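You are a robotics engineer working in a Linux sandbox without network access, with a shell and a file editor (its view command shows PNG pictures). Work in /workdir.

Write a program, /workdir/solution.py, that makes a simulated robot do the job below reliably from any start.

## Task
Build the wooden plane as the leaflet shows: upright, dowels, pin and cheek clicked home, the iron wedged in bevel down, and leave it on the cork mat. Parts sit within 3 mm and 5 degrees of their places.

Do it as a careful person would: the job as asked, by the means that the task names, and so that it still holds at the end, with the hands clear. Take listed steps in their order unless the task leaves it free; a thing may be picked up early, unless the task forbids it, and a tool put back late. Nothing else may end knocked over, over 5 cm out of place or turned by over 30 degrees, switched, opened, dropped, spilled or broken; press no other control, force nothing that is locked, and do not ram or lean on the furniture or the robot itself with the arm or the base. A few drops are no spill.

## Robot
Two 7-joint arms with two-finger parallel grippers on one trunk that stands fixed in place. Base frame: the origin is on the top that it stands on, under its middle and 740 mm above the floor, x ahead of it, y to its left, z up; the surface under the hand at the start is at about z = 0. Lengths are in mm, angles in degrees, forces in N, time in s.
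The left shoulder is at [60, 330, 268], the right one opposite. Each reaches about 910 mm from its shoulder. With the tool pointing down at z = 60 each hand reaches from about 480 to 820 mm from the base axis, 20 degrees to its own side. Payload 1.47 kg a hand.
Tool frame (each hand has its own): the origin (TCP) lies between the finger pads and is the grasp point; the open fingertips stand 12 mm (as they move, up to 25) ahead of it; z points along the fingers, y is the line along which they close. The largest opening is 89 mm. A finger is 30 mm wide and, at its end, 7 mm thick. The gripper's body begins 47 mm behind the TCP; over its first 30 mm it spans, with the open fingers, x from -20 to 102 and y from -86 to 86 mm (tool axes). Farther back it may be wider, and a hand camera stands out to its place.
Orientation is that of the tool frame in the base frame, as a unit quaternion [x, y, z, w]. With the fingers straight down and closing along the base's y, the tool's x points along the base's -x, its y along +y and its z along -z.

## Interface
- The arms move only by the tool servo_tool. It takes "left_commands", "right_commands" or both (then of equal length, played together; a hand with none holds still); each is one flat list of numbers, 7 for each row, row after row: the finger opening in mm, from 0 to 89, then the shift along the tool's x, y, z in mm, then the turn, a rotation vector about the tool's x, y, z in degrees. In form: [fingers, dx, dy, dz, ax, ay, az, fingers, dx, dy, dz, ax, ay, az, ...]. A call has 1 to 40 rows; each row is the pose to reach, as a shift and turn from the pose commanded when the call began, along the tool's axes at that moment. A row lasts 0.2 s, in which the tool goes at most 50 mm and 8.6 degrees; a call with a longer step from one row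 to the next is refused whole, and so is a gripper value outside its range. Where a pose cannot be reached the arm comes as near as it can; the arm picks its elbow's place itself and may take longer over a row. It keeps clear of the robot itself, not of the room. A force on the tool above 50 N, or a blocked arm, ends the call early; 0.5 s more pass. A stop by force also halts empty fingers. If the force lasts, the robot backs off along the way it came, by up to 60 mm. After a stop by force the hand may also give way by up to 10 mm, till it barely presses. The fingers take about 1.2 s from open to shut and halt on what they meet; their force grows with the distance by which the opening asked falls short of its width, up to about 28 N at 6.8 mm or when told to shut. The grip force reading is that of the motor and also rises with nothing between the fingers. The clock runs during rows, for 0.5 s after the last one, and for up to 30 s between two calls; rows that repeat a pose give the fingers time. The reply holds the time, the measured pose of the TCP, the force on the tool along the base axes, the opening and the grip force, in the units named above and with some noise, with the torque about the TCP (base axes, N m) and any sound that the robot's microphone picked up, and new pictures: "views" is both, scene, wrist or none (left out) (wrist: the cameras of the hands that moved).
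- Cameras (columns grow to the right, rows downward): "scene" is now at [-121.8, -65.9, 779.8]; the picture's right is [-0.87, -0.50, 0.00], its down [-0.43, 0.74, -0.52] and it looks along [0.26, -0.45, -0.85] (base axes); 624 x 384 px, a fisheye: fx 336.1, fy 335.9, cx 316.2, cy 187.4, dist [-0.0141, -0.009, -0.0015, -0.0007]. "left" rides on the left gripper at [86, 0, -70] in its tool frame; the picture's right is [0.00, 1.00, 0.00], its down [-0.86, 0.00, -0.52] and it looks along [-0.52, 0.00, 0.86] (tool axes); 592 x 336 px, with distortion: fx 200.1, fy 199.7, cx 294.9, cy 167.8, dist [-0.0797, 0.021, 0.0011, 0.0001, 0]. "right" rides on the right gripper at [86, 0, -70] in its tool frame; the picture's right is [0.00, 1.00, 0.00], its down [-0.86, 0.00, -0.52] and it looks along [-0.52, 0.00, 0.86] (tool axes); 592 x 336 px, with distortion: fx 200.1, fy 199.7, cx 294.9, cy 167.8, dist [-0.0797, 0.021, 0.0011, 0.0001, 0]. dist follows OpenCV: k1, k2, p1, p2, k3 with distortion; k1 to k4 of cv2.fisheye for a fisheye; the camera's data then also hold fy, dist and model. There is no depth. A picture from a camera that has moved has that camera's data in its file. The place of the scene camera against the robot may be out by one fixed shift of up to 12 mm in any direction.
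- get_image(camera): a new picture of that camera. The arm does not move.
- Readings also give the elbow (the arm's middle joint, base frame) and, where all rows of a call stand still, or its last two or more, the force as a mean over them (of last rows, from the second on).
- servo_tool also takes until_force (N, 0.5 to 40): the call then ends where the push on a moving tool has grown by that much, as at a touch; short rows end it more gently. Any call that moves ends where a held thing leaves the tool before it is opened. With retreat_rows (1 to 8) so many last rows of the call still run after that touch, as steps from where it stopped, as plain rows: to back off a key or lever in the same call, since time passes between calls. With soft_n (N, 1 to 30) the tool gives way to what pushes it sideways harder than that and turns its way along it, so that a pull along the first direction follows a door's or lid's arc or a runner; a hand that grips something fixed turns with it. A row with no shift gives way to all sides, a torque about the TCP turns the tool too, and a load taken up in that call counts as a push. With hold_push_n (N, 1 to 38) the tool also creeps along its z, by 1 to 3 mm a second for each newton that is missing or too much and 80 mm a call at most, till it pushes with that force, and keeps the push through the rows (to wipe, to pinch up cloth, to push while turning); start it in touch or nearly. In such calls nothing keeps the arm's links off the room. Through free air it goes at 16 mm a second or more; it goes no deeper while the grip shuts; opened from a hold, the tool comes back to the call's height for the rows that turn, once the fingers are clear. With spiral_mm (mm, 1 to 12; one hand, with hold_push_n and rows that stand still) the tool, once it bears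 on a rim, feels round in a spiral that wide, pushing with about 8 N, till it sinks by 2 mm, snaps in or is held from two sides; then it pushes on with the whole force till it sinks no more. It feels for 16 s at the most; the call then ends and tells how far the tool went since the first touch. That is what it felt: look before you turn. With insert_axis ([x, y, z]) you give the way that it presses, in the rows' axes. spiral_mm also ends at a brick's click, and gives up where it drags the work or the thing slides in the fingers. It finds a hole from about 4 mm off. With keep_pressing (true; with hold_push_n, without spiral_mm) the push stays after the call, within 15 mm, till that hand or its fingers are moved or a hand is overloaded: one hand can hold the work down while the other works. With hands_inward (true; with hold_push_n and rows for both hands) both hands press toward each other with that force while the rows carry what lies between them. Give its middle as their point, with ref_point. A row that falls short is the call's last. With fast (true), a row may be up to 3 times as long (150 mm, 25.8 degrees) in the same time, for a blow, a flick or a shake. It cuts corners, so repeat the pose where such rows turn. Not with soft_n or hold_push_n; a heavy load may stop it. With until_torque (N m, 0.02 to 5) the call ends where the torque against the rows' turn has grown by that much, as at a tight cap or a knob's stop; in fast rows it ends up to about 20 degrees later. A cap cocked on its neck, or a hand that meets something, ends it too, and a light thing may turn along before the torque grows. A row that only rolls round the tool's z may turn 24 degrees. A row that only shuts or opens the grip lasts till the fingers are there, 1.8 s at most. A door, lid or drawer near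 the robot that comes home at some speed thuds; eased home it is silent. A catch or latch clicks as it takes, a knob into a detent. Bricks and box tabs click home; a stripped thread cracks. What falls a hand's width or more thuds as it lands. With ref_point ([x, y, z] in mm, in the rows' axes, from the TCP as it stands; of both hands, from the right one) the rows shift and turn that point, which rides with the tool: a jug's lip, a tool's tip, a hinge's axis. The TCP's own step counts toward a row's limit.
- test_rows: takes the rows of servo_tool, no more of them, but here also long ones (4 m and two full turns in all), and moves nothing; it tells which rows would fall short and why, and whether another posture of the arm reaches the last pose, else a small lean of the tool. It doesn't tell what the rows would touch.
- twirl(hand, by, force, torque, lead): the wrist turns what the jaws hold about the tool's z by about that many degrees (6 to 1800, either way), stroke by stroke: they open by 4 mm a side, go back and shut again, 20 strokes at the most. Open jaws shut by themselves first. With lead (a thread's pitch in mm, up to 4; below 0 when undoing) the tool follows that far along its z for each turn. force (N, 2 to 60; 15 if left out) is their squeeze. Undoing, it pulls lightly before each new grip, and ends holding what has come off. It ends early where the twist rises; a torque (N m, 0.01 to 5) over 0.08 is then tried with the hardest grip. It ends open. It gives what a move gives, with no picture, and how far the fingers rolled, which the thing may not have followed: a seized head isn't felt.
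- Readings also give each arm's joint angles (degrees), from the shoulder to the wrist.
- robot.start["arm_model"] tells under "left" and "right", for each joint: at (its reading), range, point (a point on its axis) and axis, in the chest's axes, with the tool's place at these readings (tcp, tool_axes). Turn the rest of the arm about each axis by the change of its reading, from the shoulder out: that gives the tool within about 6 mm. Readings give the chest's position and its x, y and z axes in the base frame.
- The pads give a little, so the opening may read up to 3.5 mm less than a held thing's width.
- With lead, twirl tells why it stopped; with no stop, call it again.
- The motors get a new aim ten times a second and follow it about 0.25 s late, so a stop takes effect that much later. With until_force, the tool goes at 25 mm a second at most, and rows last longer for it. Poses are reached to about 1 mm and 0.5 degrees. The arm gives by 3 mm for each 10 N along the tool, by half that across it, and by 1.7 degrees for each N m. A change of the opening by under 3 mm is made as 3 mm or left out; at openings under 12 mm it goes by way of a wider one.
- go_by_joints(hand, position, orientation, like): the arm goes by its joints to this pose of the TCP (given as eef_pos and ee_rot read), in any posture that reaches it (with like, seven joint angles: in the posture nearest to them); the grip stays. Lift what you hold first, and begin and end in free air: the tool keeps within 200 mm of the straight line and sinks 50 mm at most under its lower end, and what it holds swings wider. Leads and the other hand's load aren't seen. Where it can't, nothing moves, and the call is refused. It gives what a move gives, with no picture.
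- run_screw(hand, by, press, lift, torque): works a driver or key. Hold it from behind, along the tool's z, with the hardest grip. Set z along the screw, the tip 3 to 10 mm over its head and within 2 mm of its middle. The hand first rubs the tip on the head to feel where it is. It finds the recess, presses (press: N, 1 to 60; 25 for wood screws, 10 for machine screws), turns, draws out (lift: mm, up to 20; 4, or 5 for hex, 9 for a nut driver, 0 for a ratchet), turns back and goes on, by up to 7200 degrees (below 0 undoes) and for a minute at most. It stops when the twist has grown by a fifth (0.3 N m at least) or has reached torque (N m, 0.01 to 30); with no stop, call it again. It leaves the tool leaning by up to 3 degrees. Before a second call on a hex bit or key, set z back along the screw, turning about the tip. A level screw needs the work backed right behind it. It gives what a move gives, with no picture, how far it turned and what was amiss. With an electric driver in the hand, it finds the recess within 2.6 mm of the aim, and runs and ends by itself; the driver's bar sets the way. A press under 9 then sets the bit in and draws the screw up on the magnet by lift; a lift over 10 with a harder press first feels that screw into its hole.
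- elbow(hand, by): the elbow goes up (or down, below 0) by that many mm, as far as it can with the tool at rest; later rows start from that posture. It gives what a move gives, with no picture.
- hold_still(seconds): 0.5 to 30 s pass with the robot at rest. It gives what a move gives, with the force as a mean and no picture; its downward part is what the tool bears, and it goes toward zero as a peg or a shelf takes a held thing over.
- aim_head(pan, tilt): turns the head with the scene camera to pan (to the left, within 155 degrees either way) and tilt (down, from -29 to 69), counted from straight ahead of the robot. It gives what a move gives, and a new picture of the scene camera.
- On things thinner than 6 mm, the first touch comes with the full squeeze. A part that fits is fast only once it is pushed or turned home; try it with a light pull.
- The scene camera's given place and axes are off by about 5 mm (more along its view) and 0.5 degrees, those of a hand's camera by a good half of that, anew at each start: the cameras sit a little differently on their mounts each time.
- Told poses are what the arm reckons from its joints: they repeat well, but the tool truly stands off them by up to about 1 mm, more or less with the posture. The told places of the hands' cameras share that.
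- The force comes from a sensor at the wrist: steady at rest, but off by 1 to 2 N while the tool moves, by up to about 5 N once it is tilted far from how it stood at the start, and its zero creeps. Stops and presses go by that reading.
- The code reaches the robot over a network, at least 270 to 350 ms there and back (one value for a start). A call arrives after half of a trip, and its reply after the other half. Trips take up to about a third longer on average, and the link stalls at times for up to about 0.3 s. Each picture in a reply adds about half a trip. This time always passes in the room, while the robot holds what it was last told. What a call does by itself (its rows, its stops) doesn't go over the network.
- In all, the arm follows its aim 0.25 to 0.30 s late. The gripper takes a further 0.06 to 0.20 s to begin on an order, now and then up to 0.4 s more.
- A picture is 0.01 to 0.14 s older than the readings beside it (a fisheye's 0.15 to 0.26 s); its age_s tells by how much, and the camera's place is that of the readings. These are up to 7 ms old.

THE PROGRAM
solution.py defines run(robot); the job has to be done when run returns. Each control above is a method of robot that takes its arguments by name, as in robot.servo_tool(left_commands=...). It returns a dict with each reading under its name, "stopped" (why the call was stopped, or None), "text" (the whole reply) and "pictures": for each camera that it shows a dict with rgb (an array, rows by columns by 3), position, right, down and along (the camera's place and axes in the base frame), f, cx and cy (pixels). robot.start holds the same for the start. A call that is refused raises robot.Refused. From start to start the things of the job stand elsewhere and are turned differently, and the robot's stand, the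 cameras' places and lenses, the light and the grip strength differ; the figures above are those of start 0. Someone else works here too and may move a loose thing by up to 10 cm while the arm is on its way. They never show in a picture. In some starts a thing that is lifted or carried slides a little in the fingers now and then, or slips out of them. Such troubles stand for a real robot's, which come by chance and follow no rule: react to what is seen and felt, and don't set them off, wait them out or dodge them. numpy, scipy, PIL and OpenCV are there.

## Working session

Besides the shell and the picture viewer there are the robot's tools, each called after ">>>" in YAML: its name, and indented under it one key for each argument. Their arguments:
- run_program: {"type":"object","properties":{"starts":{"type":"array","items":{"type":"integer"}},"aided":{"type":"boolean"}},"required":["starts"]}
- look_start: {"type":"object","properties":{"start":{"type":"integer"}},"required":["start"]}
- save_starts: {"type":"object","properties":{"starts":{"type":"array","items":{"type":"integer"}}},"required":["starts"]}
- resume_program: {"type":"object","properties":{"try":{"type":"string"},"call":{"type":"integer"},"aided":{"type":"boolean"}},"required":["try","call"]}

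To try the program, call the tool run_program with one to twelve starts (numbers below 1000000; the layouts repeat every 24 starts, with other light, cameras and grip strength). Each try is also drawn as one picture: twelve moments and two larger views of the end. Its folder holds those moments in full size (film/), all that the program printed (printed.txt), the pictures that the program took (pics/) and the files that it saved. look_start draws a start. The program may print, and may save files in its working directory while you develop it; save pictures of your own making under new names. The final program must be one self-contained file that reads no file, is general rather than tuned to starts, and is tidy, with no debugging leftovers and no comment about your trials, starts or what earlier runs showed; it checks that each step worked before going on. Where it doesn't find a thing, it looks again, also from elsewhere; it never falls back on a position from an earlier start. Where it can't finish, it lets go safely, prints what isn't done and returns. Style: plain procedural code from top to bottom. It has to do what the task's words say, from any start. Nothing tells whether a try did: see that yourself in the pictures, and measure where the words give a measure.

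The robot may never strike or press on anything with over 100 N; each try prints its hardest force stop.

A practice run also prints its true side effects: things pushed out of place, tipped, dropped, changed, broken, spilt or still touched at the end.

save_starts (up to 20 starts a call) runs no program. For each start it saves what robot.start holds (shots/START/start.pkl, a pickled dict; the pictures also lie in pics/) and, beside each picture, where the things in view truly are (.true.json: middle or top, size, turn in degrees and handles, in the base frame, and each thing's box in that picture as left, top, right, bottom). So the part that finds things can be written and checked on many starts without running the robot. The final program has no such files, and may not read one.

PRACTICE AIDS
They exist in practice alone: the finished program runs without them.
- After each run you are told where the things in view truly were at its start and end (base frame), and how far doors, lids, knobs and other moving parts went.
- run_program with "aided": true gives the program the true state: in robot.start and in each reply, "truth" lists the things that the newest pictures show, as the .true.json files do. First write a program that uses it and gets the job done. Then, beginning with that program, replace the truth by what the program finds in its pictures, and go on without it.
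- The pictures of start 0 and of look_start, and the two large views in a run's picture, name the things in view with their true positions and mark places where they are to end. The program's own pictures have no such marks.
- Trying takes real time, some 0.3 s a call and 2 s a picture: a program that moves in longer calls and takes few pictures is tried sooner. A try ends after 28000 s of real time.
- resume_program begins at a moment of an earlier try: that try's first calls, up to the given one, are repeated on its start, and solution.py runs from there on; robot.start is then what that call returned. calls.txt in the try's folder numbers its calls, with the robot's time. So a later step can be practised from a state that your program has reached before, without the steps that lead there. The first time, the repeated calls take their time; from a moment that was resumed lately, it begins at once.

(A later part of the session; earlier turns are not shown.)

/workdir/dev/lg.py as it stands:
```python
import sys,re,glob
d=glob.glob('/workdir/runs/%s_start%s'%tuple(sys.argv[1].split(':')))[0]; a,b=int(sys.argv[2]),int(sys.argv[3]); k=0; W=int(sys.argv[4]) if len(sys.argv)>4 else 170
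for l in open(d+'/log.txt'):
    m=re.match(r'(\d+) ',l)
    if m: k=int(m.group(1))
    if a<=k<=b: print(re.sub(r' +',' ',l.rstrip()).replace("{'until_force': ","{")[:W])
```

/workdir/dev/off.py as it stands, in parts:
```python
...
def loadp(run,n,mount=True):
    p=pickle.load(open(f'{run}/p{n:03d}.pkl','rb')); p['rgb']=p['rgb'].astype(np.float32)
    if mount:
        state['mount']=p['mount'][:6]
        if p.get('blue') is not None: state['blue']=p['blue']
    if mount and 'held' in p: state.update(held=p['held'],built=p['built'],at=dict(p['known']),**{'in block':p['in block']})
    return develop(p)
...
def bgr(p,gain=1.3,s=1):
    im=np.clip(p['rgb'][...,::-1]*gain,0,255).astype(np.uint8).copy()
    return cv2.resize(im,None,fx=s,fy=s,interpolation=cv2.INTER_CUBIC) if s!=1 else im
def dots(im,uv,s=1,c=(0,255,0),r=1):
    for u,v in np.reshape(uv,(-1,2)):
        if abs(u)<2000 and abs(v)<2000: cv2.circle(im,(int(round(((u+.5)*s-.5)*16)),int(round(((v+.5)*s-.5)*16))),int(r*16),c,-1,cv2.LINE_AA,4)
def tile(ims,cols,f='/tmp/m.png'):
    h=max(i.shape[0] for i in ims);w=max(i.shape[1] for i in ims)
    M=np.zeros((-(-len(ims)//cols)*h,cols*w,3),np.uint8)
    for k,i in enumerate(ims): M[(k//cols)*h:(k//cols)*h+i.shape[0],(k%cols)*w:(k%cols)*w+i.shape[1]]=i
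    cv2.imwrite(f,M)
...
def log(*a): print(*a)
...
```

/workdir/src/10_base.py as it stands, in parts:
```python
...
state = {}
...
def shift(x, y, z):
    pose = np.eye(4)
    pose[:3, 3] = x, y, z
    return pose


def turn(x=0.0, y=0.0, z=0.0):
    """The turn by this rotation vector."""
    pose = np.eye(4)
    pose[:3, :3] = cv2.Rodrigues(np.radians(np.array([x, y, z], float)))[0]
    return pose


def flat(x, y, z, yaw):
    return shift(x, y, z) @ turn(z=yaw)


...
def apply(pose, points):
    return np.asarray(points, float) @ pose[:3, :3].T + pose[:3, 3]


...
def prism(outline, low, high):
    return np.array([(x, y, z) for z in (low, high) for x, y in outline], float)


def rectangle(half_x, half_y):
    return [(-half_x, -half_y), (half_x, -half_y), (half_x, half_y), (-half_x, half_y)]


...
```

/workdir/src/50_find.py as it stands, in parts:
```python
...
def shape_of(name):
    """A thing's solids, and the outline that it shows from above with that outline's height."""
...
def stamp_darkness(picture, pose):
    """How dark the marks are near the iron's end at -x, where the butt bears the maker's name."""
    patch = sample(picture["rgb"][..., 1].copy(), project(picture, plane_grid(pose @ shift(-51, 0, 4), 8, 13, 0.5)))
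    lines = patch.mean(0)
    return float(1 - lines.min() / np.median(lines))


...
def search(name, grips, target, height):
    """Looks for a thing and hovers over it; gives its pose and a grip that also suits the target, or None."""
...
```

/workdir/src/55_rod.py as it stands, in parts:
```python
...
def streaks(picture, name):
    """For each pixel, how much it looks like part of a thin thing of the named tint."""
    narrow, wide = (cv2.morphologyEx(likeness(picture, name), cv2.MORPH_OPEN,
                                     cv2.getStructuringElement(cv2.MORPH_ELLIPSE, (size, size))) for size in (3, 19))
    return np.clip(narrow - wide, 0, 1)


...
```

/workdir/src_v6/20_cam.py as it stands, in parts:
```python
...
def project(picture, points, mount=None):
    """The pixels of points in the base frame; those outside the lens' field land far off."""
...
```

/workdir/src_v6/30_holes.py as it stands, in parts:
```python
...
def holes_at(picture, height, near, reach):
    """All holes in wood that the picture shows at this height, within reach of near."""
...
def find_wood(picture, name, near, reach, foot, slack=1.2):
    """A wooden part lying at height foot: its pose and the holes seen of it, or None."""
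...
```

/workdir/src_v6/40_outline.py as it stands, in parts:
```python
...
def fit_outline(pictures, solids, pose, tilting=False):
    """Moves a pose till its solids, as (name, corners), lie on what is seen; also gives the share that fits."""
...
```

```bash
cd /workdir; for s in 6 8 12; do python dev/lg.py 052:$s 26 33 230; echo; done
```

```text
27 travel<hover_over<search t70 [205.2, -395.1, 132.2] F [0.0, 0.1, 0.1] w 88.7 q 8 -81 -61 168 -35 86 -91
 look 12 search<locate
 found cherry [ 181.93 -332.55 4. ] -92.19 ERR [-0.09 0.46] -0.2
30 move<grasp<grasp t72 [205.4, -392.5, 87.0] F [-0.2, -0.1, 0.7] w 67.9 q 6 -76 -71 172 -44 79 -93
31 feel<grasp<grasp {8} t77 [206.4, -392.7, 36.4] F [0.2, -0.3, 2.1] w 67.9 q 9 -68 -86 173 -57 69 -95 TOUCH
==== SETBACK the fingers met something on their way down
 look 13 run<<module>
 ALL cherry plane cheek [261.0, -354.0, 8.0] yaw -89 tilt 0 z [4.0, 13.0]
== dump set01_0 after call 32
33 release<clear_hand t79 [206.4, -392.7, 36.4] F [0.3, -0.5, 1.9] w 67.9 q 9 -68 -86 173 -57 69 -95

27 travel<hover_over<search t70 [202.2, -390.5, 131.3] F [0.2, 0.2, -0.6] w 88.8 q 14 -80 -62 167 -35 89 -96
 look 12 search<locate
 found cherry [ 168.15 -335.98 4. ] -81.28 ERR [0.85 0.96] 0.7
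30 move<grasp<grasp t73 [201.8, -390.6, 86.6] F [0.3, -0.1, -0.7] w 68.0 q 13 -77 -72 170 -45 83 -98
31 feel<grasp<grasp {8} t78 [203.5, -390.8, 36.2] F [0.4, -0.2, 1.1] w 68.0 q 15 -71 -87 171 -58 74 -100 TOUCH
==== SETBACK the fingers met something on their way down
 look 13 run<<module>
 ALL cherry plane cheek [221.0, -322.0, 8.0] yaw -80 tilt 0 z [4.0, 13.0]
== dump set01_0 after call 32
33 release<clear_hand t79 [203.4, -390.8, 36.3] F [0.7, -0.1, 1.0] w 68.0 q 15 -71 -87 171 -58 74 -100

27 travel<hover_over<search t73 [204.9, -399.0, 131.7] F [0.0, 0.0, 0.1] w 88.8 q 12 -77 -62 166 -35 87 -97
 look 12 search<locate
 found cherry [ 174.07 -343.53 4. ] -83.71 ERR [-0.09 0.32] 0.3
30 move<grasp<grasp t76 [206.3, -399.4, 86.0] F [-0.1, 0.3, 0.2] w 68.1 q 12 -73 -72 169 -44 80 -100
31 feel<grasp<grasp {8} t80 [207.2, -399.8, 36.5] F [0.1, -0.1, 1.5] w 68.1 q 15 -67 -86 170 -56 70 -101 TOUCH
==== SETBACK the fingers met something on their way down
 look 13 run<<module>
 ALL cherry plane cheek [246.0, -368.0, 8.0] yaw -81 tilt 0 z [4.0, 13.0]
== dump set01_0 after call 32
33 release<clear_hand t82 [207.1, -399.7, 36.5] F [0.1, 0.3, -0.2] w 68.1 q 14 -67 -86 171 -56 70 -101
```

```bash
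cd /workdir; python dev/lg.py 052:12 596 625 200 | cut -c1-260; grep -n "look" runs/052_start12/log.txt | tail -32 | head -14
```

```text
596 release<clear_hand t1266 [253.6, -417.2, 172.8] F [0.1, 0.6, -0.9] w 42.1 q 33 -79 -61 154 -37 92 -87
 costs [0.]
598 travel<hover_over<search t1275 [251.9, -313.4, 134.7] F [-0.4, 0.2, -0.6] w 88.8 q 1 -44 39 168 -4 66 119
 look 101 search<locate
 spot upright [ 252.28 -334.11 4. ] -89.69 share 0.46
 found upright [ 252.28 -334.11 4. ] -89.69 ERR [-0.22 -0.97] 0.3
 costs [1.47 0.76 5.97 1.32]
601 test right hand would fall short: row 1 (row 1: the arm would meet the robot's body; short by 2.0 mm and 6.0 degrees; another posture of the arm reaches the last pose)
602 travel<hover_over<fit_blade t1286 [251.8, -313.6, 163.8] F [0.6, 0.6, -0.4] w 88.8 q 29 -89 -74 165 -31 82 -76
 look 102 on_bed<fit_blade
 CHECK wedge [ 0. -0. 0.] 0.00
 WATCH
605 travel<views_round<seek t1294 [253.8, -417.2, 190.1] F [0.1, 0.4, -0.8] w 88.8 q -9 -59 -4 166 -14 71 87
 look 103 views_round<seek
607 travel<views_round<seek t1299 [253.2, -417.5, 189.6] F [0.3, 0.5, -0.6] w 88.8 q 5 -76 -25 170 -30 75 27
 look 104 views_round<seek
609 travel<views_round<seek t1303 [253.3, -417.7, 189.9] F [0.2, 0.5, -0.9] w 88.8 q 22 -84 -44 164 -39 86 -34
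 look 105 views_round<seek
 tumbled wedge [ 293.6 -572.27 8.38] yaw -108 tilt 8 share 0.96 ERR [-1.14 -0.95] 1.0
 level [ 293.42 -571.82 4. ] 0.90
611 travel<views_round<seek t1313 [298.3, -557.3, 190.8] F [0.0, 0.5, -0.6] w 88.8 q -5 -31 -30 149 -29 60 97
 look 106 views_round<seek
613 travel<views_round<seek t1318 [297.9, -557.7, 190.4] F [0.2, 0.4, -0.6] w 88.8 q 5 -47 -45 153 -40 59 32
 look 107 views_round<seek
615 travel<views_round<seek t1322 [297.8, -557.5, 190.5] F [0.3, 0.3, -0.8] w 88.8 q 21 -61 -60 147 -45 72 -34
 look 108 views_round<seek
 tumbled wedge [ 292.91 -572.28 7.91] yaw -109 tilt 8 share 0.95 ERR [-1.77 -0.84] 0.5
 level [ 292.59 -571.92 0. ] 0.92
 costs [ 2.65 1.98 4.13 4.01 6.92 36.01 5.49 64.62 36.98 2.82 65.56 3.42 178.85 333.56 125.12 384.02 388.06 408.31 331.87 340.98]
619 travel<hover_over<pick_up t1333 [297.1, -557.8, 140.3] F [0.3, 0.4, -0.6] w 52.0 q 0 -28 -44 151 -25 51 86
621 move<grasp<grasp t1335 [297.5, -557.6, 80.5] F [0.5, 0.3, -0.6] w 52.0 q 6 -17 -52 155 -23 37 83
622 feel<grasp<grasp {8} t1340 [297.8, -558.9, 38.8] F [0.3, 0.8, 0.9] w 52.0 q 13 -5 -59 157 -10 25 74 TOUCH
==== SETBACK the fingers met something on their way down
 look 109 run<<module>
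 ALL plane wedge [294.0, -571.0, 8.0] yaw -110 tilt 10 z [-8.0, 25.0]
== dump set14_1 after call 623
624 release<clear_hand t1342 [297.8, -558.9, 38.8] F [0.3, 0.7, 0.6] w 52.0 q 13 -5 -59 157 -10 25 74
625 set_fingers<release<clear_hand t1343 [297.4, -559.7, 38.7] F [0.5, 0.4, -0.6] w 68.1 q 13 -5 -59 157 -10 25 73
801:   look 115 views_round<seek
803:   look 116 views_round<seek
805:   look 117 views_round<seek
813:   look 118 run<<module>
822:   look 119 search<locate
828:   look 120 on_bed<fit_blade
832:   look 121 views_round<seek
834:   look 122 views_round<seek
836:   look 123 views_round<seek
840:   look 124 views_round<seek
842:   look 125 views_round<seek
844:   look 126 views_round<seek
851:   look 127 run<<module>
860:   look 128 search<locate
```

```bash
cd /workdir; python - <<'E'
exec(open('dev/off.py').read())
ims=[]
for n in (106,107,108,109):
    p=loadp('runs/052_start12',n); im=bgr(p,1.3,2)
    ims.append(im[:520,250:950])
print([ (t['name'],t.get('centre'),t['yaw']) for t in p['truth']])
tile(ims,2)
E
```

```text
[('cork mat', None, -90.0), ('cherry plane cheek', [277.0, -333.0, 30.0], -90.0), ('heel block', [253.0, -295.0, 30.0], -90.0), ('toe block', [253.0, -395.0, 30.0], -90.0), ('plane wedge', [294.0, -571.0, 8.0], -110.0), ('walnut plane cheek', [228.0, -333.0, 30.0], -90.0), ('ribbed rest', [192.0, -551.0, 8.0], -73.0), ('wooden plane leaflet', [461.0, -220.0, 133.0], -77.0), ('panelled door leaflet', [479.0, 420.0, 133.0], -90.0), ('raised panel', [225.0, 200.0, 9.0], -90.0), ('raised panel', [225.0, 108.0, 9.0], -90.0)]
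```

View /tmp/m.png

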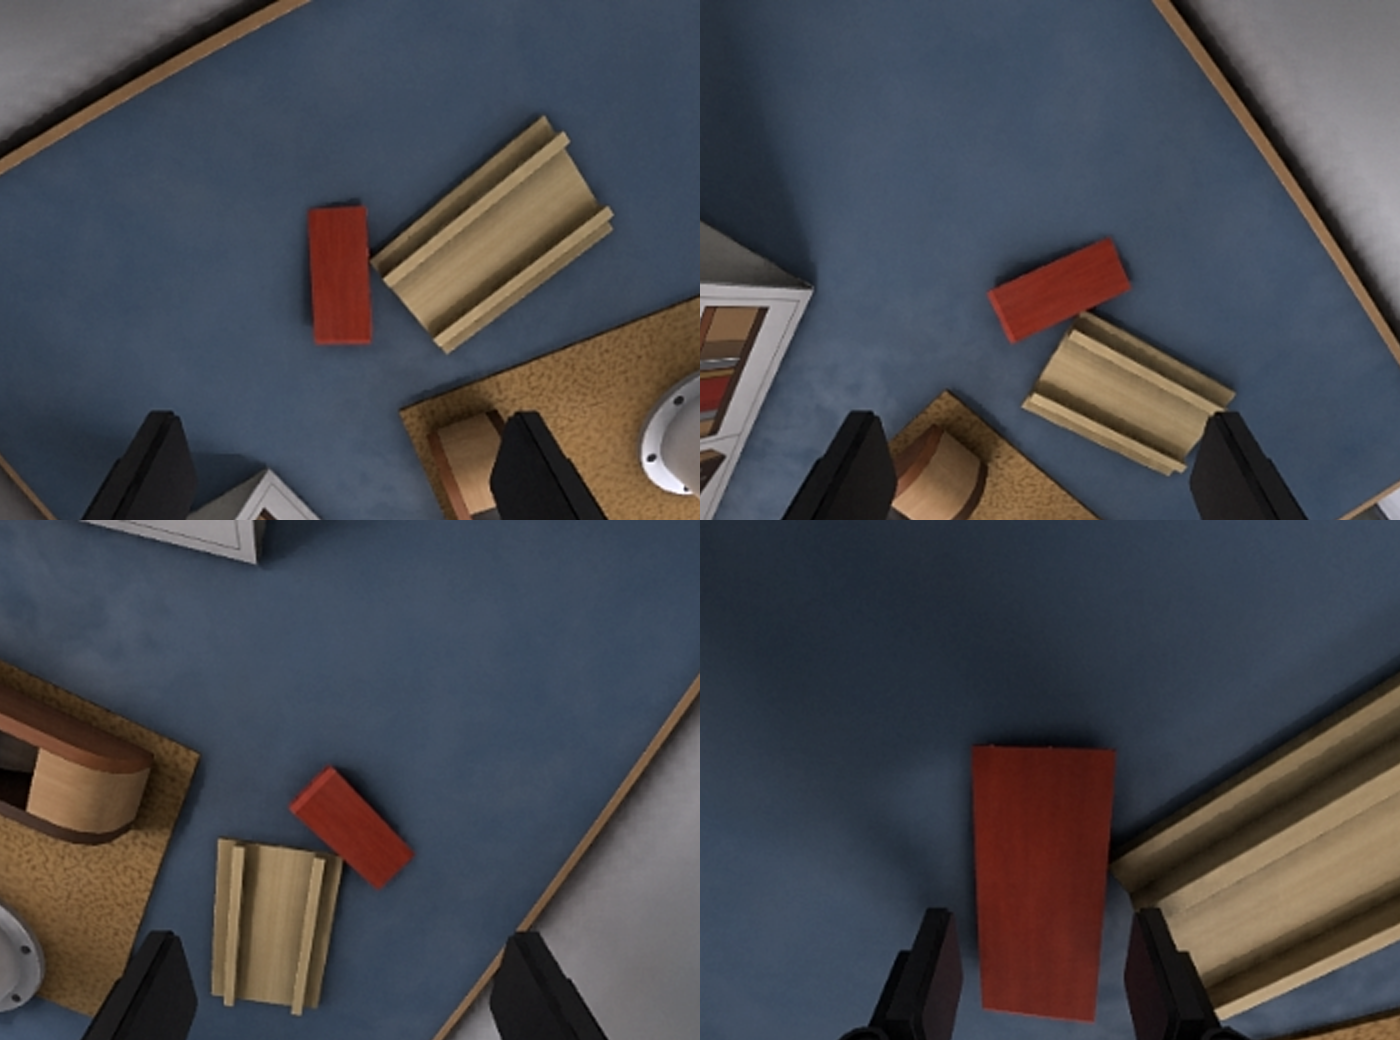

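```bash
cd /workdir; python - <<'E'
exec(open('dev/off.py').read())
ims=[]
R=flat(192,-551,0,-73)
for n in (106,107,108,109):
    p=loadp('runs/052_start12',n); im=bgr(p,1.3,3)
    for c,col in ((prism(rectangle(45,70),0,6),(0,255,0)),(prism(rectangle(4,70),6,16)+[25,0,0],(0,0,255)),(prism(rectangle(4,70),6,16)+[-25,0,0],(0,0,255))):
        dots(im,project(p,apply(R,c)),3,col,2)
    u,v=(project(p,apply(R,[0,0,8]))*3).astype(int); u=np.clip(u,300,1776-300); v=np.clip(v,250,1008-250)
    ims.append(im[v-250:v+250,u-300:u+300])
tile(ims,2)
E
```

```text
(no output)
```

View /tmp/m.png

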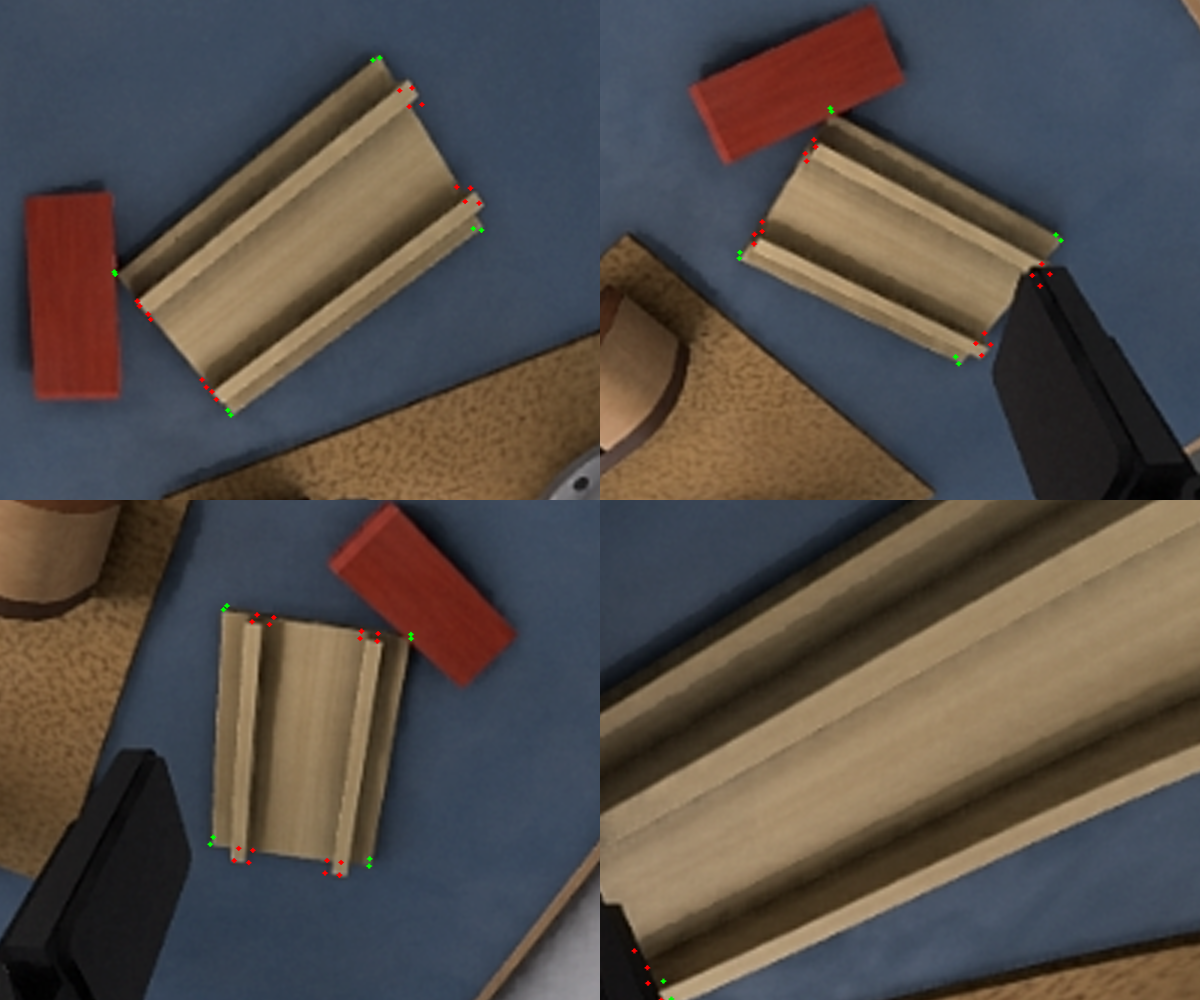

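```bash
cd /workdir; python dev/lg.py 052:10 640 690 200 | cut -c1-220 | grep -v views_round | head -60
```

```text
640 feel<grasp<grasp {8} t1448 [191.9, -403.6, 31.6] F [-1.3, 1.4, 6.8] w 67.0 q -8 -69 -83 180 -63 67 70
641 set_fingers<grasp<grasp t1450 [190.6, -405.0, 33.5] F [-7.0, 0.9, 13.9] w 52.6 q -8 -69 -82 180 -62 67 70
642 move<pick_up<retrieve t1453 [192.3, -405.0, 118.9] F [0.2, 0.4, -0.5] w 52.6 q -7 -85 -57 175 -37 85 73
 costs [0.]
643 test right hand would fall short: row 1 (row 1: joint 2, 4 at its end (1 is at the shoulder); short by 149.0 mm and 100.0 degrees; another posture of the arm reaches the last pose)
644 travel<hover_over<set_down t1460 [11.6, -562.5, 114.5] F [0.4, 0.7, -0.5] w 52.6 q -80 -70 -48 181 -47 52 174
645 travel<hover_over<set_down t1461 [11.5, -562.6, 114.5] F [0.5, 0.7, -0.5] w 52.6 q -80 -70 -49 181 -47 52 174
646 go_by_joints REFUSED it found no way there; nothing moved
647 take_posture<travel<hover_over t1462 [11.5, -562.5, 114.5] F [0.4, 0.6, -0.6] w 52.6 q -80 -70 -49 181 -47 52 174
648 take_posture<travel<hover_over t1464 [11.5, -562.5, 114.5] F [0.3, 0.4, -0.6] w 52.6 q -80 -70 -49 181 -47 52 174
 costs [ 2.6 8.58 3.7 1.04 1.29 1.55 1.8 25.43 3.02 5.96 3.13 3.38 3.64 3.91 4.35 4.69 5.89 8.5 6.84 5.9 6.14 6.4 6.65 6.9 7.24 7.59 13.82 8.28 10.52 11.96 11.86 10.12 9.76
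 10.01 10.26 10.51 20.56 41.27 71.04 14.61 32.53 21.13 14.21 13.01 13.26 13.52 39.16 27.9 14.49 22.84 15.08]
649 test right hand would fall short: row 1 (row 1: joint 4, 7 at its end (1 is at the shoulder); short by 479.0 mm and 135.0 degrees; another posture of the arm reaches the last pose)
650 travel<hover_over<set_down t1474 [261.2, -199.7, 168.7] F [0.0, 0.6, -0.4] w 51.8 q 35 -47 -8 165 0 61 97
651 travel<hover_over<set_down t1477 [181.0, -123.3, 109.1] F [0.0, 0.7, -0.6] w 51.8 q 59 -35 -16 169 11 49 69
652 travel<hover_over<set_down t1478 [180.6, -122.4, 106.7] F [0.1, 0.6, -0.5] w 51.8 q 60 -34 -16 169 12 49 68
654 move<set_down<retrieve t1481 [180.3, -122.2, 50.2] F [0.0, 1.1, -0.5] w 51.8 q 66 -21 -20 171 20 34 59
655 feel<set_down<retrieve {3} t1484 [180.3, -121.7, 33.2] F [-0.1, 0.4, 0.9] w 51.8 q 69 -16 -22 171 25 29 54 TOUCH
656 release<set_down<retrieve t1485 [180.3, -121.7, 33.2] F [0.2, 0.7, 0.3] w 51.8 q 69 -16 -22 171 25 29 54
657 set_fingers<release<set_down t1487 [180.4, -121.7, 33.1] F [0.0, 0.8, -0.1] w 68.0 q 69 -16 -22 171 25 29 54
658 release<set_down<retrieve t1490 [181.0, -122.2, 98.0] F [0.0, 1.1, 0.0] w 68.0 q 59 -32 -15 169 13 47 66
659 move<set_down<retrieve t1491 [180.5, -121.4, 99.1] F [0.1, 0.8, -0.1] w 68.0 q 59 -32 -15 169 13 47 66
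 tumbled walnut [ 169.81 -120.9 5.34] yaw 148 tilt 6 share 0.89 ERR [0.51 0.08] -179.4
 level [187.08 -95.17 0. ] 0.84
 costs [ 3.02 2.51 5.88 8.04 42.15]
667 test right hand would fall short: row 1 (row 1: joint 2, 7 at its end (1 is at the shoulder); short by 14.0 mm and 8.0 degrees; another posture of the arm reaches the last pose)
668 travel<hover_over<search t1512 [203.9, -136.0, 125.9] F [0.0, 0.7, 0.2] w 88.9 q 97 -62 -60 164 -39 66 -70
 look 120 search<locate
671 travel<survey<search t1517 [103.8, -83.4, 239.5] F [0.3, 0.7, 0.0] w 88.9 q 93 -58 -10 160 -10 68 9
 look 121 survey<search
673 travel<survey<search t1521 [237.4, -152.5, 239.7] F [0.1, 0.6, -0.2] w 88.9 q 70 -60 -19 159 -20 71 19
 look 122 survey<search
675 travel<survey<search t1525 [271.7, -329.3, 240.1] F [0.2, 0.6, -0.2] w 88.9 q 39 -77 -25 161 -29 85 31
 look 123 survey<search
677 travel<survey<search t1530 [239.2, -505.5, 241.0] F [0.2, 0.4, -0.2] w 88.9 q 14 -77 -37 156 -43 89 44
678 travel<survey<search t1531 [236.8, -507.4, 239.2] F [0.4, 0.7, -0.3] w 88.9 q 13 -77 -37 156 -43 89 44
 look 124 survey<search
680 travel<survey<search t1535 [81.7, -579.2, 239.8] F [0.4, 0.7, -0.4] w 88.9 q -13 -87 -40 154 -50 100 53
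 look 125 survey<search
 costs [ 3.02 2.51 5.65 7.8 43.06]
682 test right hand would fall short: row 1 (row 1: the arm would meet the robot's body; short by 372.0 mm and 93.0 degrees; another posture of the arm reaches the last pose)
684 travel<hover_over<search t1546 [272.1, -208.8, 145.5] F [0.1, 0.8, 0.0] w 88.9 q 82 -83 -62 162 -51 81 -42
685 travel<hover_over<search t1549 [206.6, -136.6, 127.4] F [0.1, 0.6, -0.1] w 88.9 q 106 -80 -67 161 -52 80 -59
 look 126 search<locate
688 travel<survey<search t1559 [126.0, -570.1, 220.9] F [0.1, 0.5, 0.1] w 88.9 q -6 -90 -43 158 -52 97 35
689 travel<survey<search t1562 [16.4, -576.3, 240.2] F [0.3, 0.6, 0.1] w 88.9 q -24 -89 -40 153 -51 104 55
 look 127 survey<search
```

```bash
cd /workdir; grep -h "tumbled iron" runs/0[45]*/log.txt | cut -c1-120 | head -50; grep -l "tumbled iron" runs/0[45]*/log.txt
```

```text
      tumbled iron [ 224.83 -162.05    5.2 ] yaw -104 tilt 2 share 0.98 ERR [0.43 0.19] -0.3
      tumbled iron [ 246.24 -568.32   19.76] yaw 106 tilt 0 share 0.98 ERR [-0.23  0.36] 179.4
      tumbled iron [ 382.58 -244.02   22.71] yaw -98 tilt 74 share 0.53 ERR [134.43 -39.48] -8.1
      tumbled iron [ 363.15 -436.58   21.52] yaw 82 tilt 77 share 0.70 ERR [ 119.33 -229.07] 172.4
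      tumbled iron [ 365.97 -426.31   17.34] yaw -100 tilt 81 share 0.64 ERR [ 121.61 -222.41] -10.0
      tumbled iron [ 365.33 -424.02   20.97] yaw -98 tilt 77 share 0.67 ERR [ 121.01 -220.05] -8.3
      tumbled iron [ 400.78 -141.7    23.97] yaw -98 tilt 95 share 0.49 ERR [156.5   62.28] -8.1
      tumbled iron [ 363.4  -436.54   21.35] yaw 82 tilt 77 share 0.70 ERR [ 119.57 -229.05] 172.3
      tumbled iron [ 245.75 -202.59   30.55] yaw -90 tilt 27 share 0.97 ERR [-0.36  0.94] -0.2
      tumbled iron [ 382.83 -242.16   21.75] yaw -98 tilt 71 share 0.53 ERR [134.69 -37.62] -8.5
      tumbled iron [ 259.93 -548.38   18.94] yaw -86 tilt 0 share 0.99 ERR [-0.97  0.89] 0.7
      tumbled iron [ 321.93 -462.9     5.87] yaw 97 tilt 4 share 1.00 ERR [ 1.56 -0.2 ] -179.5
      tumbled iron [ 332.15 -462.76    4.58] yaw 97 tilt 1 share 1.00 ERR [ 1.97 -0.02] -179.5
      tumbled iron [ 279.29 -599.32   20.16] yaw -108 tilt 0 share 0.98 ERR [ 1.75 -0.97] -179.6
      tumbled iron [ 279.26 -599.36   20.05] yaw -108 tilt 0 share 0.98 ERR [ 1.71 -1.  ] -179.6
      tumbled iron [ 278.31 -602.5    19.79] yaw 71 tilt 0 share 0.99 ERR [ 1.87 -0.84] 0.4
      tumbled iron [ 279.37 -599.5    20.37] yaw -108 tilt 0 share 0.99 ERR [ 1.84 -1.14] -179.6
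      tumbled iron [ 320.53 -347.11    3.3 ] yaw 88 tilt 0 share 1.00 ERR [0.55 0.64] -179.5
      tumbled iron [ 320.52 -347.17    2.97] yaw 88 tilt 0 share 1.00 ERR [0.56 0.58] -179.5
      tumbled iron [ 320.59 -347.12    3.12] yaw 88 tilt 0 share 1.00 ERR [0.61 0.63] -179.6
      tumbled iron [ 317.77 -342.42    5.04] yaw -85 tilt 5 share 1.00 ERR [ 0.72 -0.15] -0.2
      tumbled iron [ 318.17 -345.72    4.9 ] yaw 94 tilt 5 share 0.99 ERR [0.83 0.02] 179.8
runs/051_start4/log.txt
runs/052_start11/log.txt
runs/052_start7/log.txt
runs/052_start8/log.txt
```

```bash
cd /workdir; grep -h -E "tumbled walnut|ALL walnut|walnut plane cheek" runs/052_start10/log.txt | cut -c1-200 | head; python - <<'E'
exec(open('dev/off.py').read())
ims=[]
for n in (118,120):
    p=loadp('runs/052_start10',n); ims.append(bgr(p,1.5,1.5))
    print([t for t in p['truth'] if 'walnut' in t['name']], state['at']['walnut'][:3,3])
print(holes_at(p,9,[172,-120],130), find_wood(p,'walnut',np.array([172,-120.]),130,0))
tile(ims,2)
E
```

```text
   ALL cherry plane cheek [265.0, -336.0, 9.0] yaw -89 tilt 0 z [4.0, 13.0] | heel block [264.0, -298.0, 33.0] yaw -89 tilt 0 z [13.0, 53.0] | toe block [266.0, -398.0, 33.0] yaw -89 tilt 0 z [13.0, 5
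      tumbled walnut [ 189.75 -395.97    7.59] yaw 93 tilt 7 share 0.88 ERR [-1.76  0.27] -179.9
      tumbled walnut [ 169.81 -120.9     5.34] yaw 148 tilt 6 share 0.89 ERR [0.51 0.08] -179.4
   ALL walnut plane cheek [173.0, -117.0, 5.0] yaw -32 tilt 180 z [0.0, 9.0] | dowel block [290.0, -107.0, 12.0] yaw -89 tilt 0 z [0.0, 24.0]
      tumbled walnut [ 169.8  -121.04    4.86] yaw 148 tilt 7 share 0.91 ERR [0.55 0.02] -179.3
   ALL walnut plane cheek [173.0, -117.0, 5.0] yaw -32 tilt 180 z [0.0, 9.0] | dowel block [290.0, -107.0, 12.0] yaw -89 tilt 0 z [0.0, 24.0]
      tumbled walnut [ 169.85 -121.16    4.62] yaw 148 tilt 6 share 0.93 ERR [ 0.56 -0.15] -179.3
   ALL walnut plane cheek [173.0, -117.0, 5.0] yaw -32 tilt 180 z [0.0, 9.0] | dowel block [290.0, -107.0, 12.0] yaw -89 tilt 0 z [0.0, 24.0]
      tumbled walnut [ 169.74 -121.2     4.6 ] yaw 148 tilt 7 share 0.92 ERR [ 0.48 -0.14] -179.3
   ALL walnut plane cheek [173.0, -117.0, 5.0] yaw -32 tilt 180 z [0.0, 9.0] | dowel block [290.0, -107.0, 12.0] yaw -89 tilt 0 z [0.0, 24.0]
[{'name': 'walnut plane cheek', 'centre': [173.0, -117.0, 5.0], 'size': [190.0, 52.0, 9.0], 'yaw': -32.0, 'tilt': 180, 'foot_top_z': [0.0, 9.0]}] [ -18.27 -574.29    0.  ]
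[{'name': 'walnut plane cheek', 'centre': [173.0, -117.0, 5.0], 'size': [190.0, 52.0, 9.0], 'yaw': -32.0, 'tilt': 180, 'foot_top_z': [0.0, 9.0]}] [187.08 -95.17   0.  ]
[[ 301.93 -180.71    9.  ]
 [ 235.2  -159.96    9.  ]
 [ 301.32 -143.74    9.  ]
 [ 224.81 -134.76    9.  ]
 [ 173.62 -127.68    9.  ]
 [ 300.84 -106.91    9.  ]
 [ 155.48  -94.49    9.  ]
 [ 112.21  -77.27    9.  ]
 [ 299.72  -33.2     9.  ]] None
```

View /tmp/m.png

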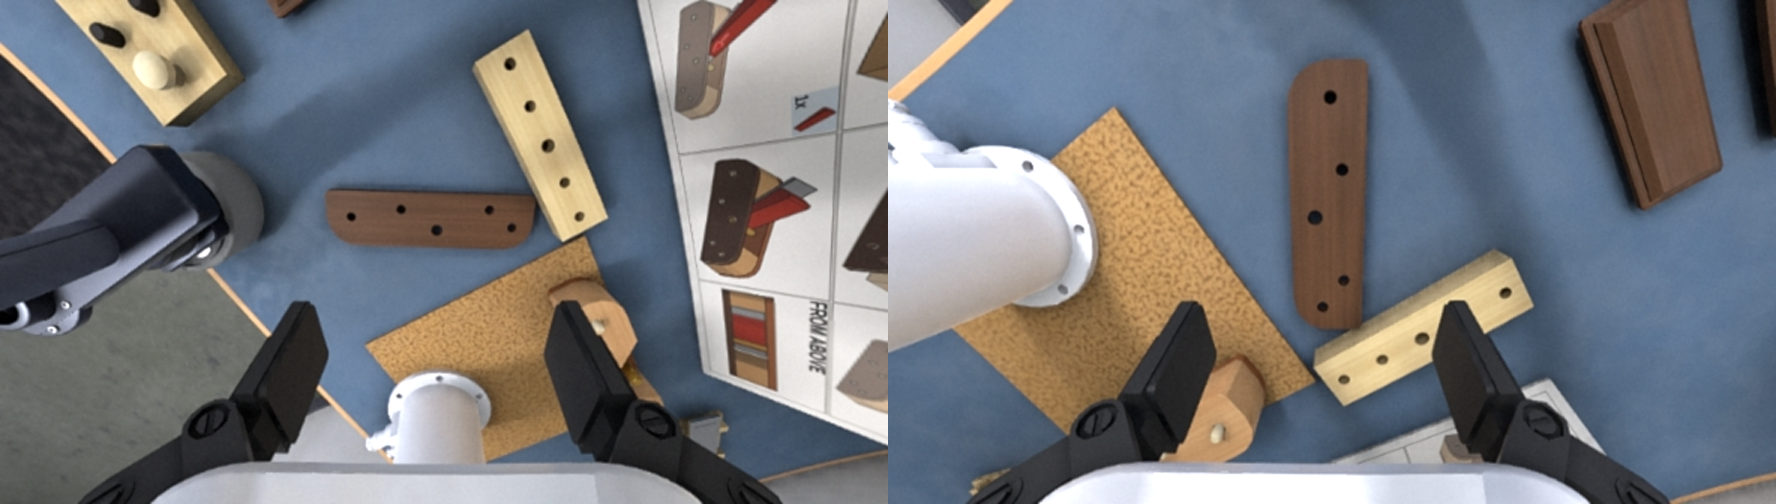

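```bash
cd /workdir; cat > dev/irons.py <<'E'
exec(open('/workdir/dev/off.py').read())
import re
for d in ('runs/051_start4','runs/052_start11','runs/052_start7','runs/052_start8'):
    ns=[]
    for l in open(d+'/log.txt'):
        m=re.match(r'   look (\d+) (\S+)',l)
        if m and 'views_round' in m.group(2): ns=(ns+[int(m.group(1))])[-3:]
        elif m: ns=[]
        if 'tumbled iron' in l and float(l.split('share')[1].split()[0])>0.9:
            pics=[loadp(d,n) for n in ns]; t=[t for p in pics for t in p['truth'] if t['name']=='thick plane iron'][-1]
            m=re.search(r'\[(.*?)\] yaw (\S+) tilt (\d+)',l); c=np.array(m.group(1).split(),float)
            if t['tilt']>8: print('tilted',t['tilt']); continue
            pose=flat(*c,t['yaw'])@shift(0,0,-2); pose,f=fit_outline(pics,shape_of('iron')[0],pose,True)
            print(d,ns,t['tilt'],'%.2f'%f,np.array([stamp_darkness(p,pose) for p in pics]),np.array([stamp_darkness(p,pose@turn(z=180)) for p in pics]))
            ns=[]
E
python dev/irons.py; python dev/lg.py 052:8 780 800 200 | cut -c1-250 | grep -v views_round
```

```text
runs/051_start4 [99, 100, 101] 2 0.98 [0.15 0.18 0.11] [0.03 0.03 0.01]
runs/051_start4 [107, 108, 109] 0 0.98 [0.07 0.14 0.14] [0.01 0.02 0.03]
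tilted 27
runs/052_start11 [138, 139, 140] 0 0.99 [0.12 0.16 0.19] [0.01 0.05 0.02]
runs/052_start7 [122, 123, 124] 5 0.99 [0.19 0.17 0.2 ] [0.01 0.01 0.01]
runs/052_start7 [128, 129, 130] 0 0.99 [0.18 0.17 0.18] [0.01 0.01 0.  ]
runs/052_start7 [131, 132, 133] 0 0.98 [0.12 0.17 0.17] [0.01 0.01 0.01]
runs/052_start7 [151, 152, 153] 0 0.98 [0.13 0.17 0.17] [0.01 0.01 0.01]
runs/052_start7 [171, 172, 173] 0 0.99 [0.12 0.17 0.16] [0.01 0.01 0.02]
runs/052_start7 [189, 190, 191] 0 0.98 [0.12 0.18 0.17] [0.02 0.01 0.01]
runs/052_start8 [134, 135, 136] 0 1.00 [0.17 0.15 0.16] [0.   0.01 0.01]
runs/052_start8 [142, 143, 144] 0 1.00 [0.16 0.16 0.14] [0.01 0.01 0.01]
runs/052_start8 [150, 151, 152] 0 1.00 [0.16 0.13 0.12] [0.02 0.01 0.  ]
runs/052_start8 [156, 157, 158] 5 1.00 [0.15 0.14 0.16] [0.01 0.01 0.01]
runs/052_start8 [163, 164, 165] 5 0.99 [0.12 0.12 0.12] [0.   0.01 0.01]
 tumbled iron [ 320.53 -347.11 3.3 ] yaw 88 tilt 0 share 1.00 ERR [0.55 0.64] -179.5
 level [ 320.46 -345.47 0. ] 1.00
 costs []
 costs []
 costs []
 costs []
 costs [1.98 0.97 4.21]
787 travel<hover_over<search t1711 [319.7, -399.0, 100.4] F [-1.1, -1.0, 0.1] w 88.8 q 16 -33 -35 165 -26 45 96 {'stops so far': 1}
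 look 137 search<locate
 spot iron [ 319.98 -345.69 0. ] -91.52 share 1.00
 found iron [ 319.98 -345.69 0. ] -91.52 ERR [-0.02 0.31] 0.5
 costs [1.98 0.98 4.21]
791 test right hand would fall short: row 1 (row 1: the arm would meet the robot's body; short by 8.0 mm and 11.0 degrees; another posture of the arm reaches the last pose)
792 travel<hover_over<search t1719 [321.2, -293.2, 100.5] F [-0.8, -0.9, -0.4] w 88.8 q 59 -48 -57 164 -48 58 -44 {'stops so far': 1}
 look 138 search<locate
 spot iron [ 320.58 -346.03 0. ] 88.45 share 1.00
 found iron [ 320.52 -347.54 0. ] -91.61 ERR [ 0.52 -1.54] 0.4
795 move<grasp<grasp t1722 [322.3, -295.0, 80.0] F [-0.6, -0.8, -0.1] w 54.0 q 61 -45 -62 165 -51 53 -43 {'stops so far': 1}
796 feel<grasp<grasp {8} t1724 [322.2, -295.0, 70.5] F [-0.8, -0.6, 1.6] w 54.0 q 62 -43 -64 165 -52 50 -43 TOUCH {'stops so far': 1}
==== SETBACK the fingers met something on their way down
 look 139 run<<module>
 ALL cherry plane cheek [277.0, -331.0, 30.0] yaw -90 tilt 90 z [4.0, 56.0] | heel block [253.0, -293.0, 30.0] yaw -90 tilt 90 z [4.0, 56.0] | toe block [252.0, -392.0, 30.0] yaw -90 tilt 90 z [4.0, 5
== dump set13_1 after call 797
798 release<clear_hand t1725 [322.1, -295.0, 70.5] F [-1.0, -0.9, 1.2] w 54.0 q 62 -43 -64 165 -52 50 -43 {'stops so far': 1}
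799 set_fingers<release<clear_hand t1727 [322.4, -294.9, 70.5] F [0.5, -0.4, 0.1] w 69.6 q 62 -43 -64 165 -52 50 -43 {'stops so far': 1}
800 release<clear_hand t1730 [321.7, -295.4, 150.0] F [-1.0, -0.8, 0.1] w 70.0 q 58 -55 -49 159 -41 69 -45 {'stops so far': 1}
 costs [0.]
```

```bash
cd /workdir; ls /tmp/patch.py 2>/dev/null; nproc; time python dev/rods.py
```

```text
2
Counter({'ok': 56, 'MISS': 18, 'none': 11, 'WRONG': 2})
MISS 043_start26 0 [18, 19, 20] 0.62 true ([272.0, -161.0, 36.0], 0) err None
MISS 043_start26 0 [24, 25, 26] 0.64 true ([272.0, -161.0, 36.0], 0) err None
WRONG 043_start26 0 [30, 31, 32] 0.75 true ([272.0, -161.0, 36.0], 0) err [ 36.1 107.1 -18.1]
MISS 043_start26 0 [36, 37, 38] 0.59 true ([272.0, -161.0, 36.0], 0) err None
MISS 043_start26 0 [43, 44, 45] 0.51 true ([270.0, -157.0, 36.0], 0) err None
MISS 052_start13 1 [22, 23, 24] 0.39 true ([281.0, -142.0, 52.0], 0) err None
MISS 052_start13 1 [28, 29, 30] 0.53 true ([281.0, -142.0, 52.0], 0) err None
MISS 052_start13 1 [34, 35, 36] 0.60 true ([281.0, -142.0, 52.0], 0) err None
WRONG 052_start13 1 [40, 41, 42] 0.82 true None err None
MISS 052_start13 1 [43, 44, 45] 0.60 true ([281.0, -142.0, 52.0], 0) err None
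MISS 052_start13 1 [49, 50, 51] 0.55 true ([281.0, -143.0, 52.0], 0) err None
MISS 052_start13 3 [145, 146, 147] 0.50 true ([274.0, -63.0, 52.0], 0) err None
MISS 052_start13 3 [151, 152, 153] 0.53 true ([274.0, -63.0, 52.0], 0) err None
MISS 052_start13 3 [157, 158, 159] 0.57 true ([274.0, -63.0, 52.0], 0) err None
MISS 052_start13 3 [171, 172, 173] 0.66 true ([274.0, -63.0, 52.0], 0) err None
MISS 052_start7 3 [38, 39, 40] 0.65 true ([259.0, -260.0, 36.0], 0) err None
MISS 052_start7 3 [41, 42, 43] 0.67 true ([259.0, -260.0, 36.0], 0) err None
MISS 052_start7 3 [47, 48, 49] 0.57 true ([259.0, -260.0, 36.0], 0) err None
MISS 052_start7 4 [63, 64, 65] 0.69 true ([280.0, -283.0, 41.0], 180) err None
MISS 052_start9 4 [51, 52, 53] 0.66 true ([281.0, -283.0, 41.0], 180) err None
ok scores ['0.73', '0.74', '0.75', '0.76', '0.80', '0.81', '0.81', '0.82', '0.87', '0.89', '0.89', '0.89']
none scores ['0.36', '0.37', '0.39', '0.43', '0.43', '0.43', '0.45', '0.47', '0.48', '0.48', '0.54']
[[ 0.48  0.4   1.81]
 [ 1.29  1.21  8.03]
 [ 3.    4.4  10.36]]
real	0m23.036s
user	0m41.550s
sys	0m2.008s
```

```bash
cd /workdir; cat > /tmp/v.py <<'E'
exec(open('dev/off.py').read())
ims=[]
for d,ns,c,name in (('052_start13',(28,29,30),[281,-142,52],'dowel'),('043_start26',(18,19,20),[272,-161,36],'dowel'),('052_start7',(41,42,43),[259,-260,36],'dowel'),('052_start7',(63,64,65),[280,-283,41],'pin')):
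    row=[]
    for n in ns:
        p=loadp('runs/'+d,n); u,v=project(p,np.array(c,float)).astype(int); u=np.clip(u,50,542); v=np.clip(v,50,286)
        im=bgr(p,1.2)[v-50:v+50,u-50:u+50]; s=(streaks(p,name)*255).astype(np.uint8)[v-50:v+50,u-50:u+50]
        row+=[cv2.resize(x,None,fx=2.6,fy=2.6,interpolation=cv2.INTER_CUBIC) for x in (im,np.dstack([s]*3))]
    ims+=row
tile(ims,6)
E
python /tmp/v.py
```

```text
(no output)
```

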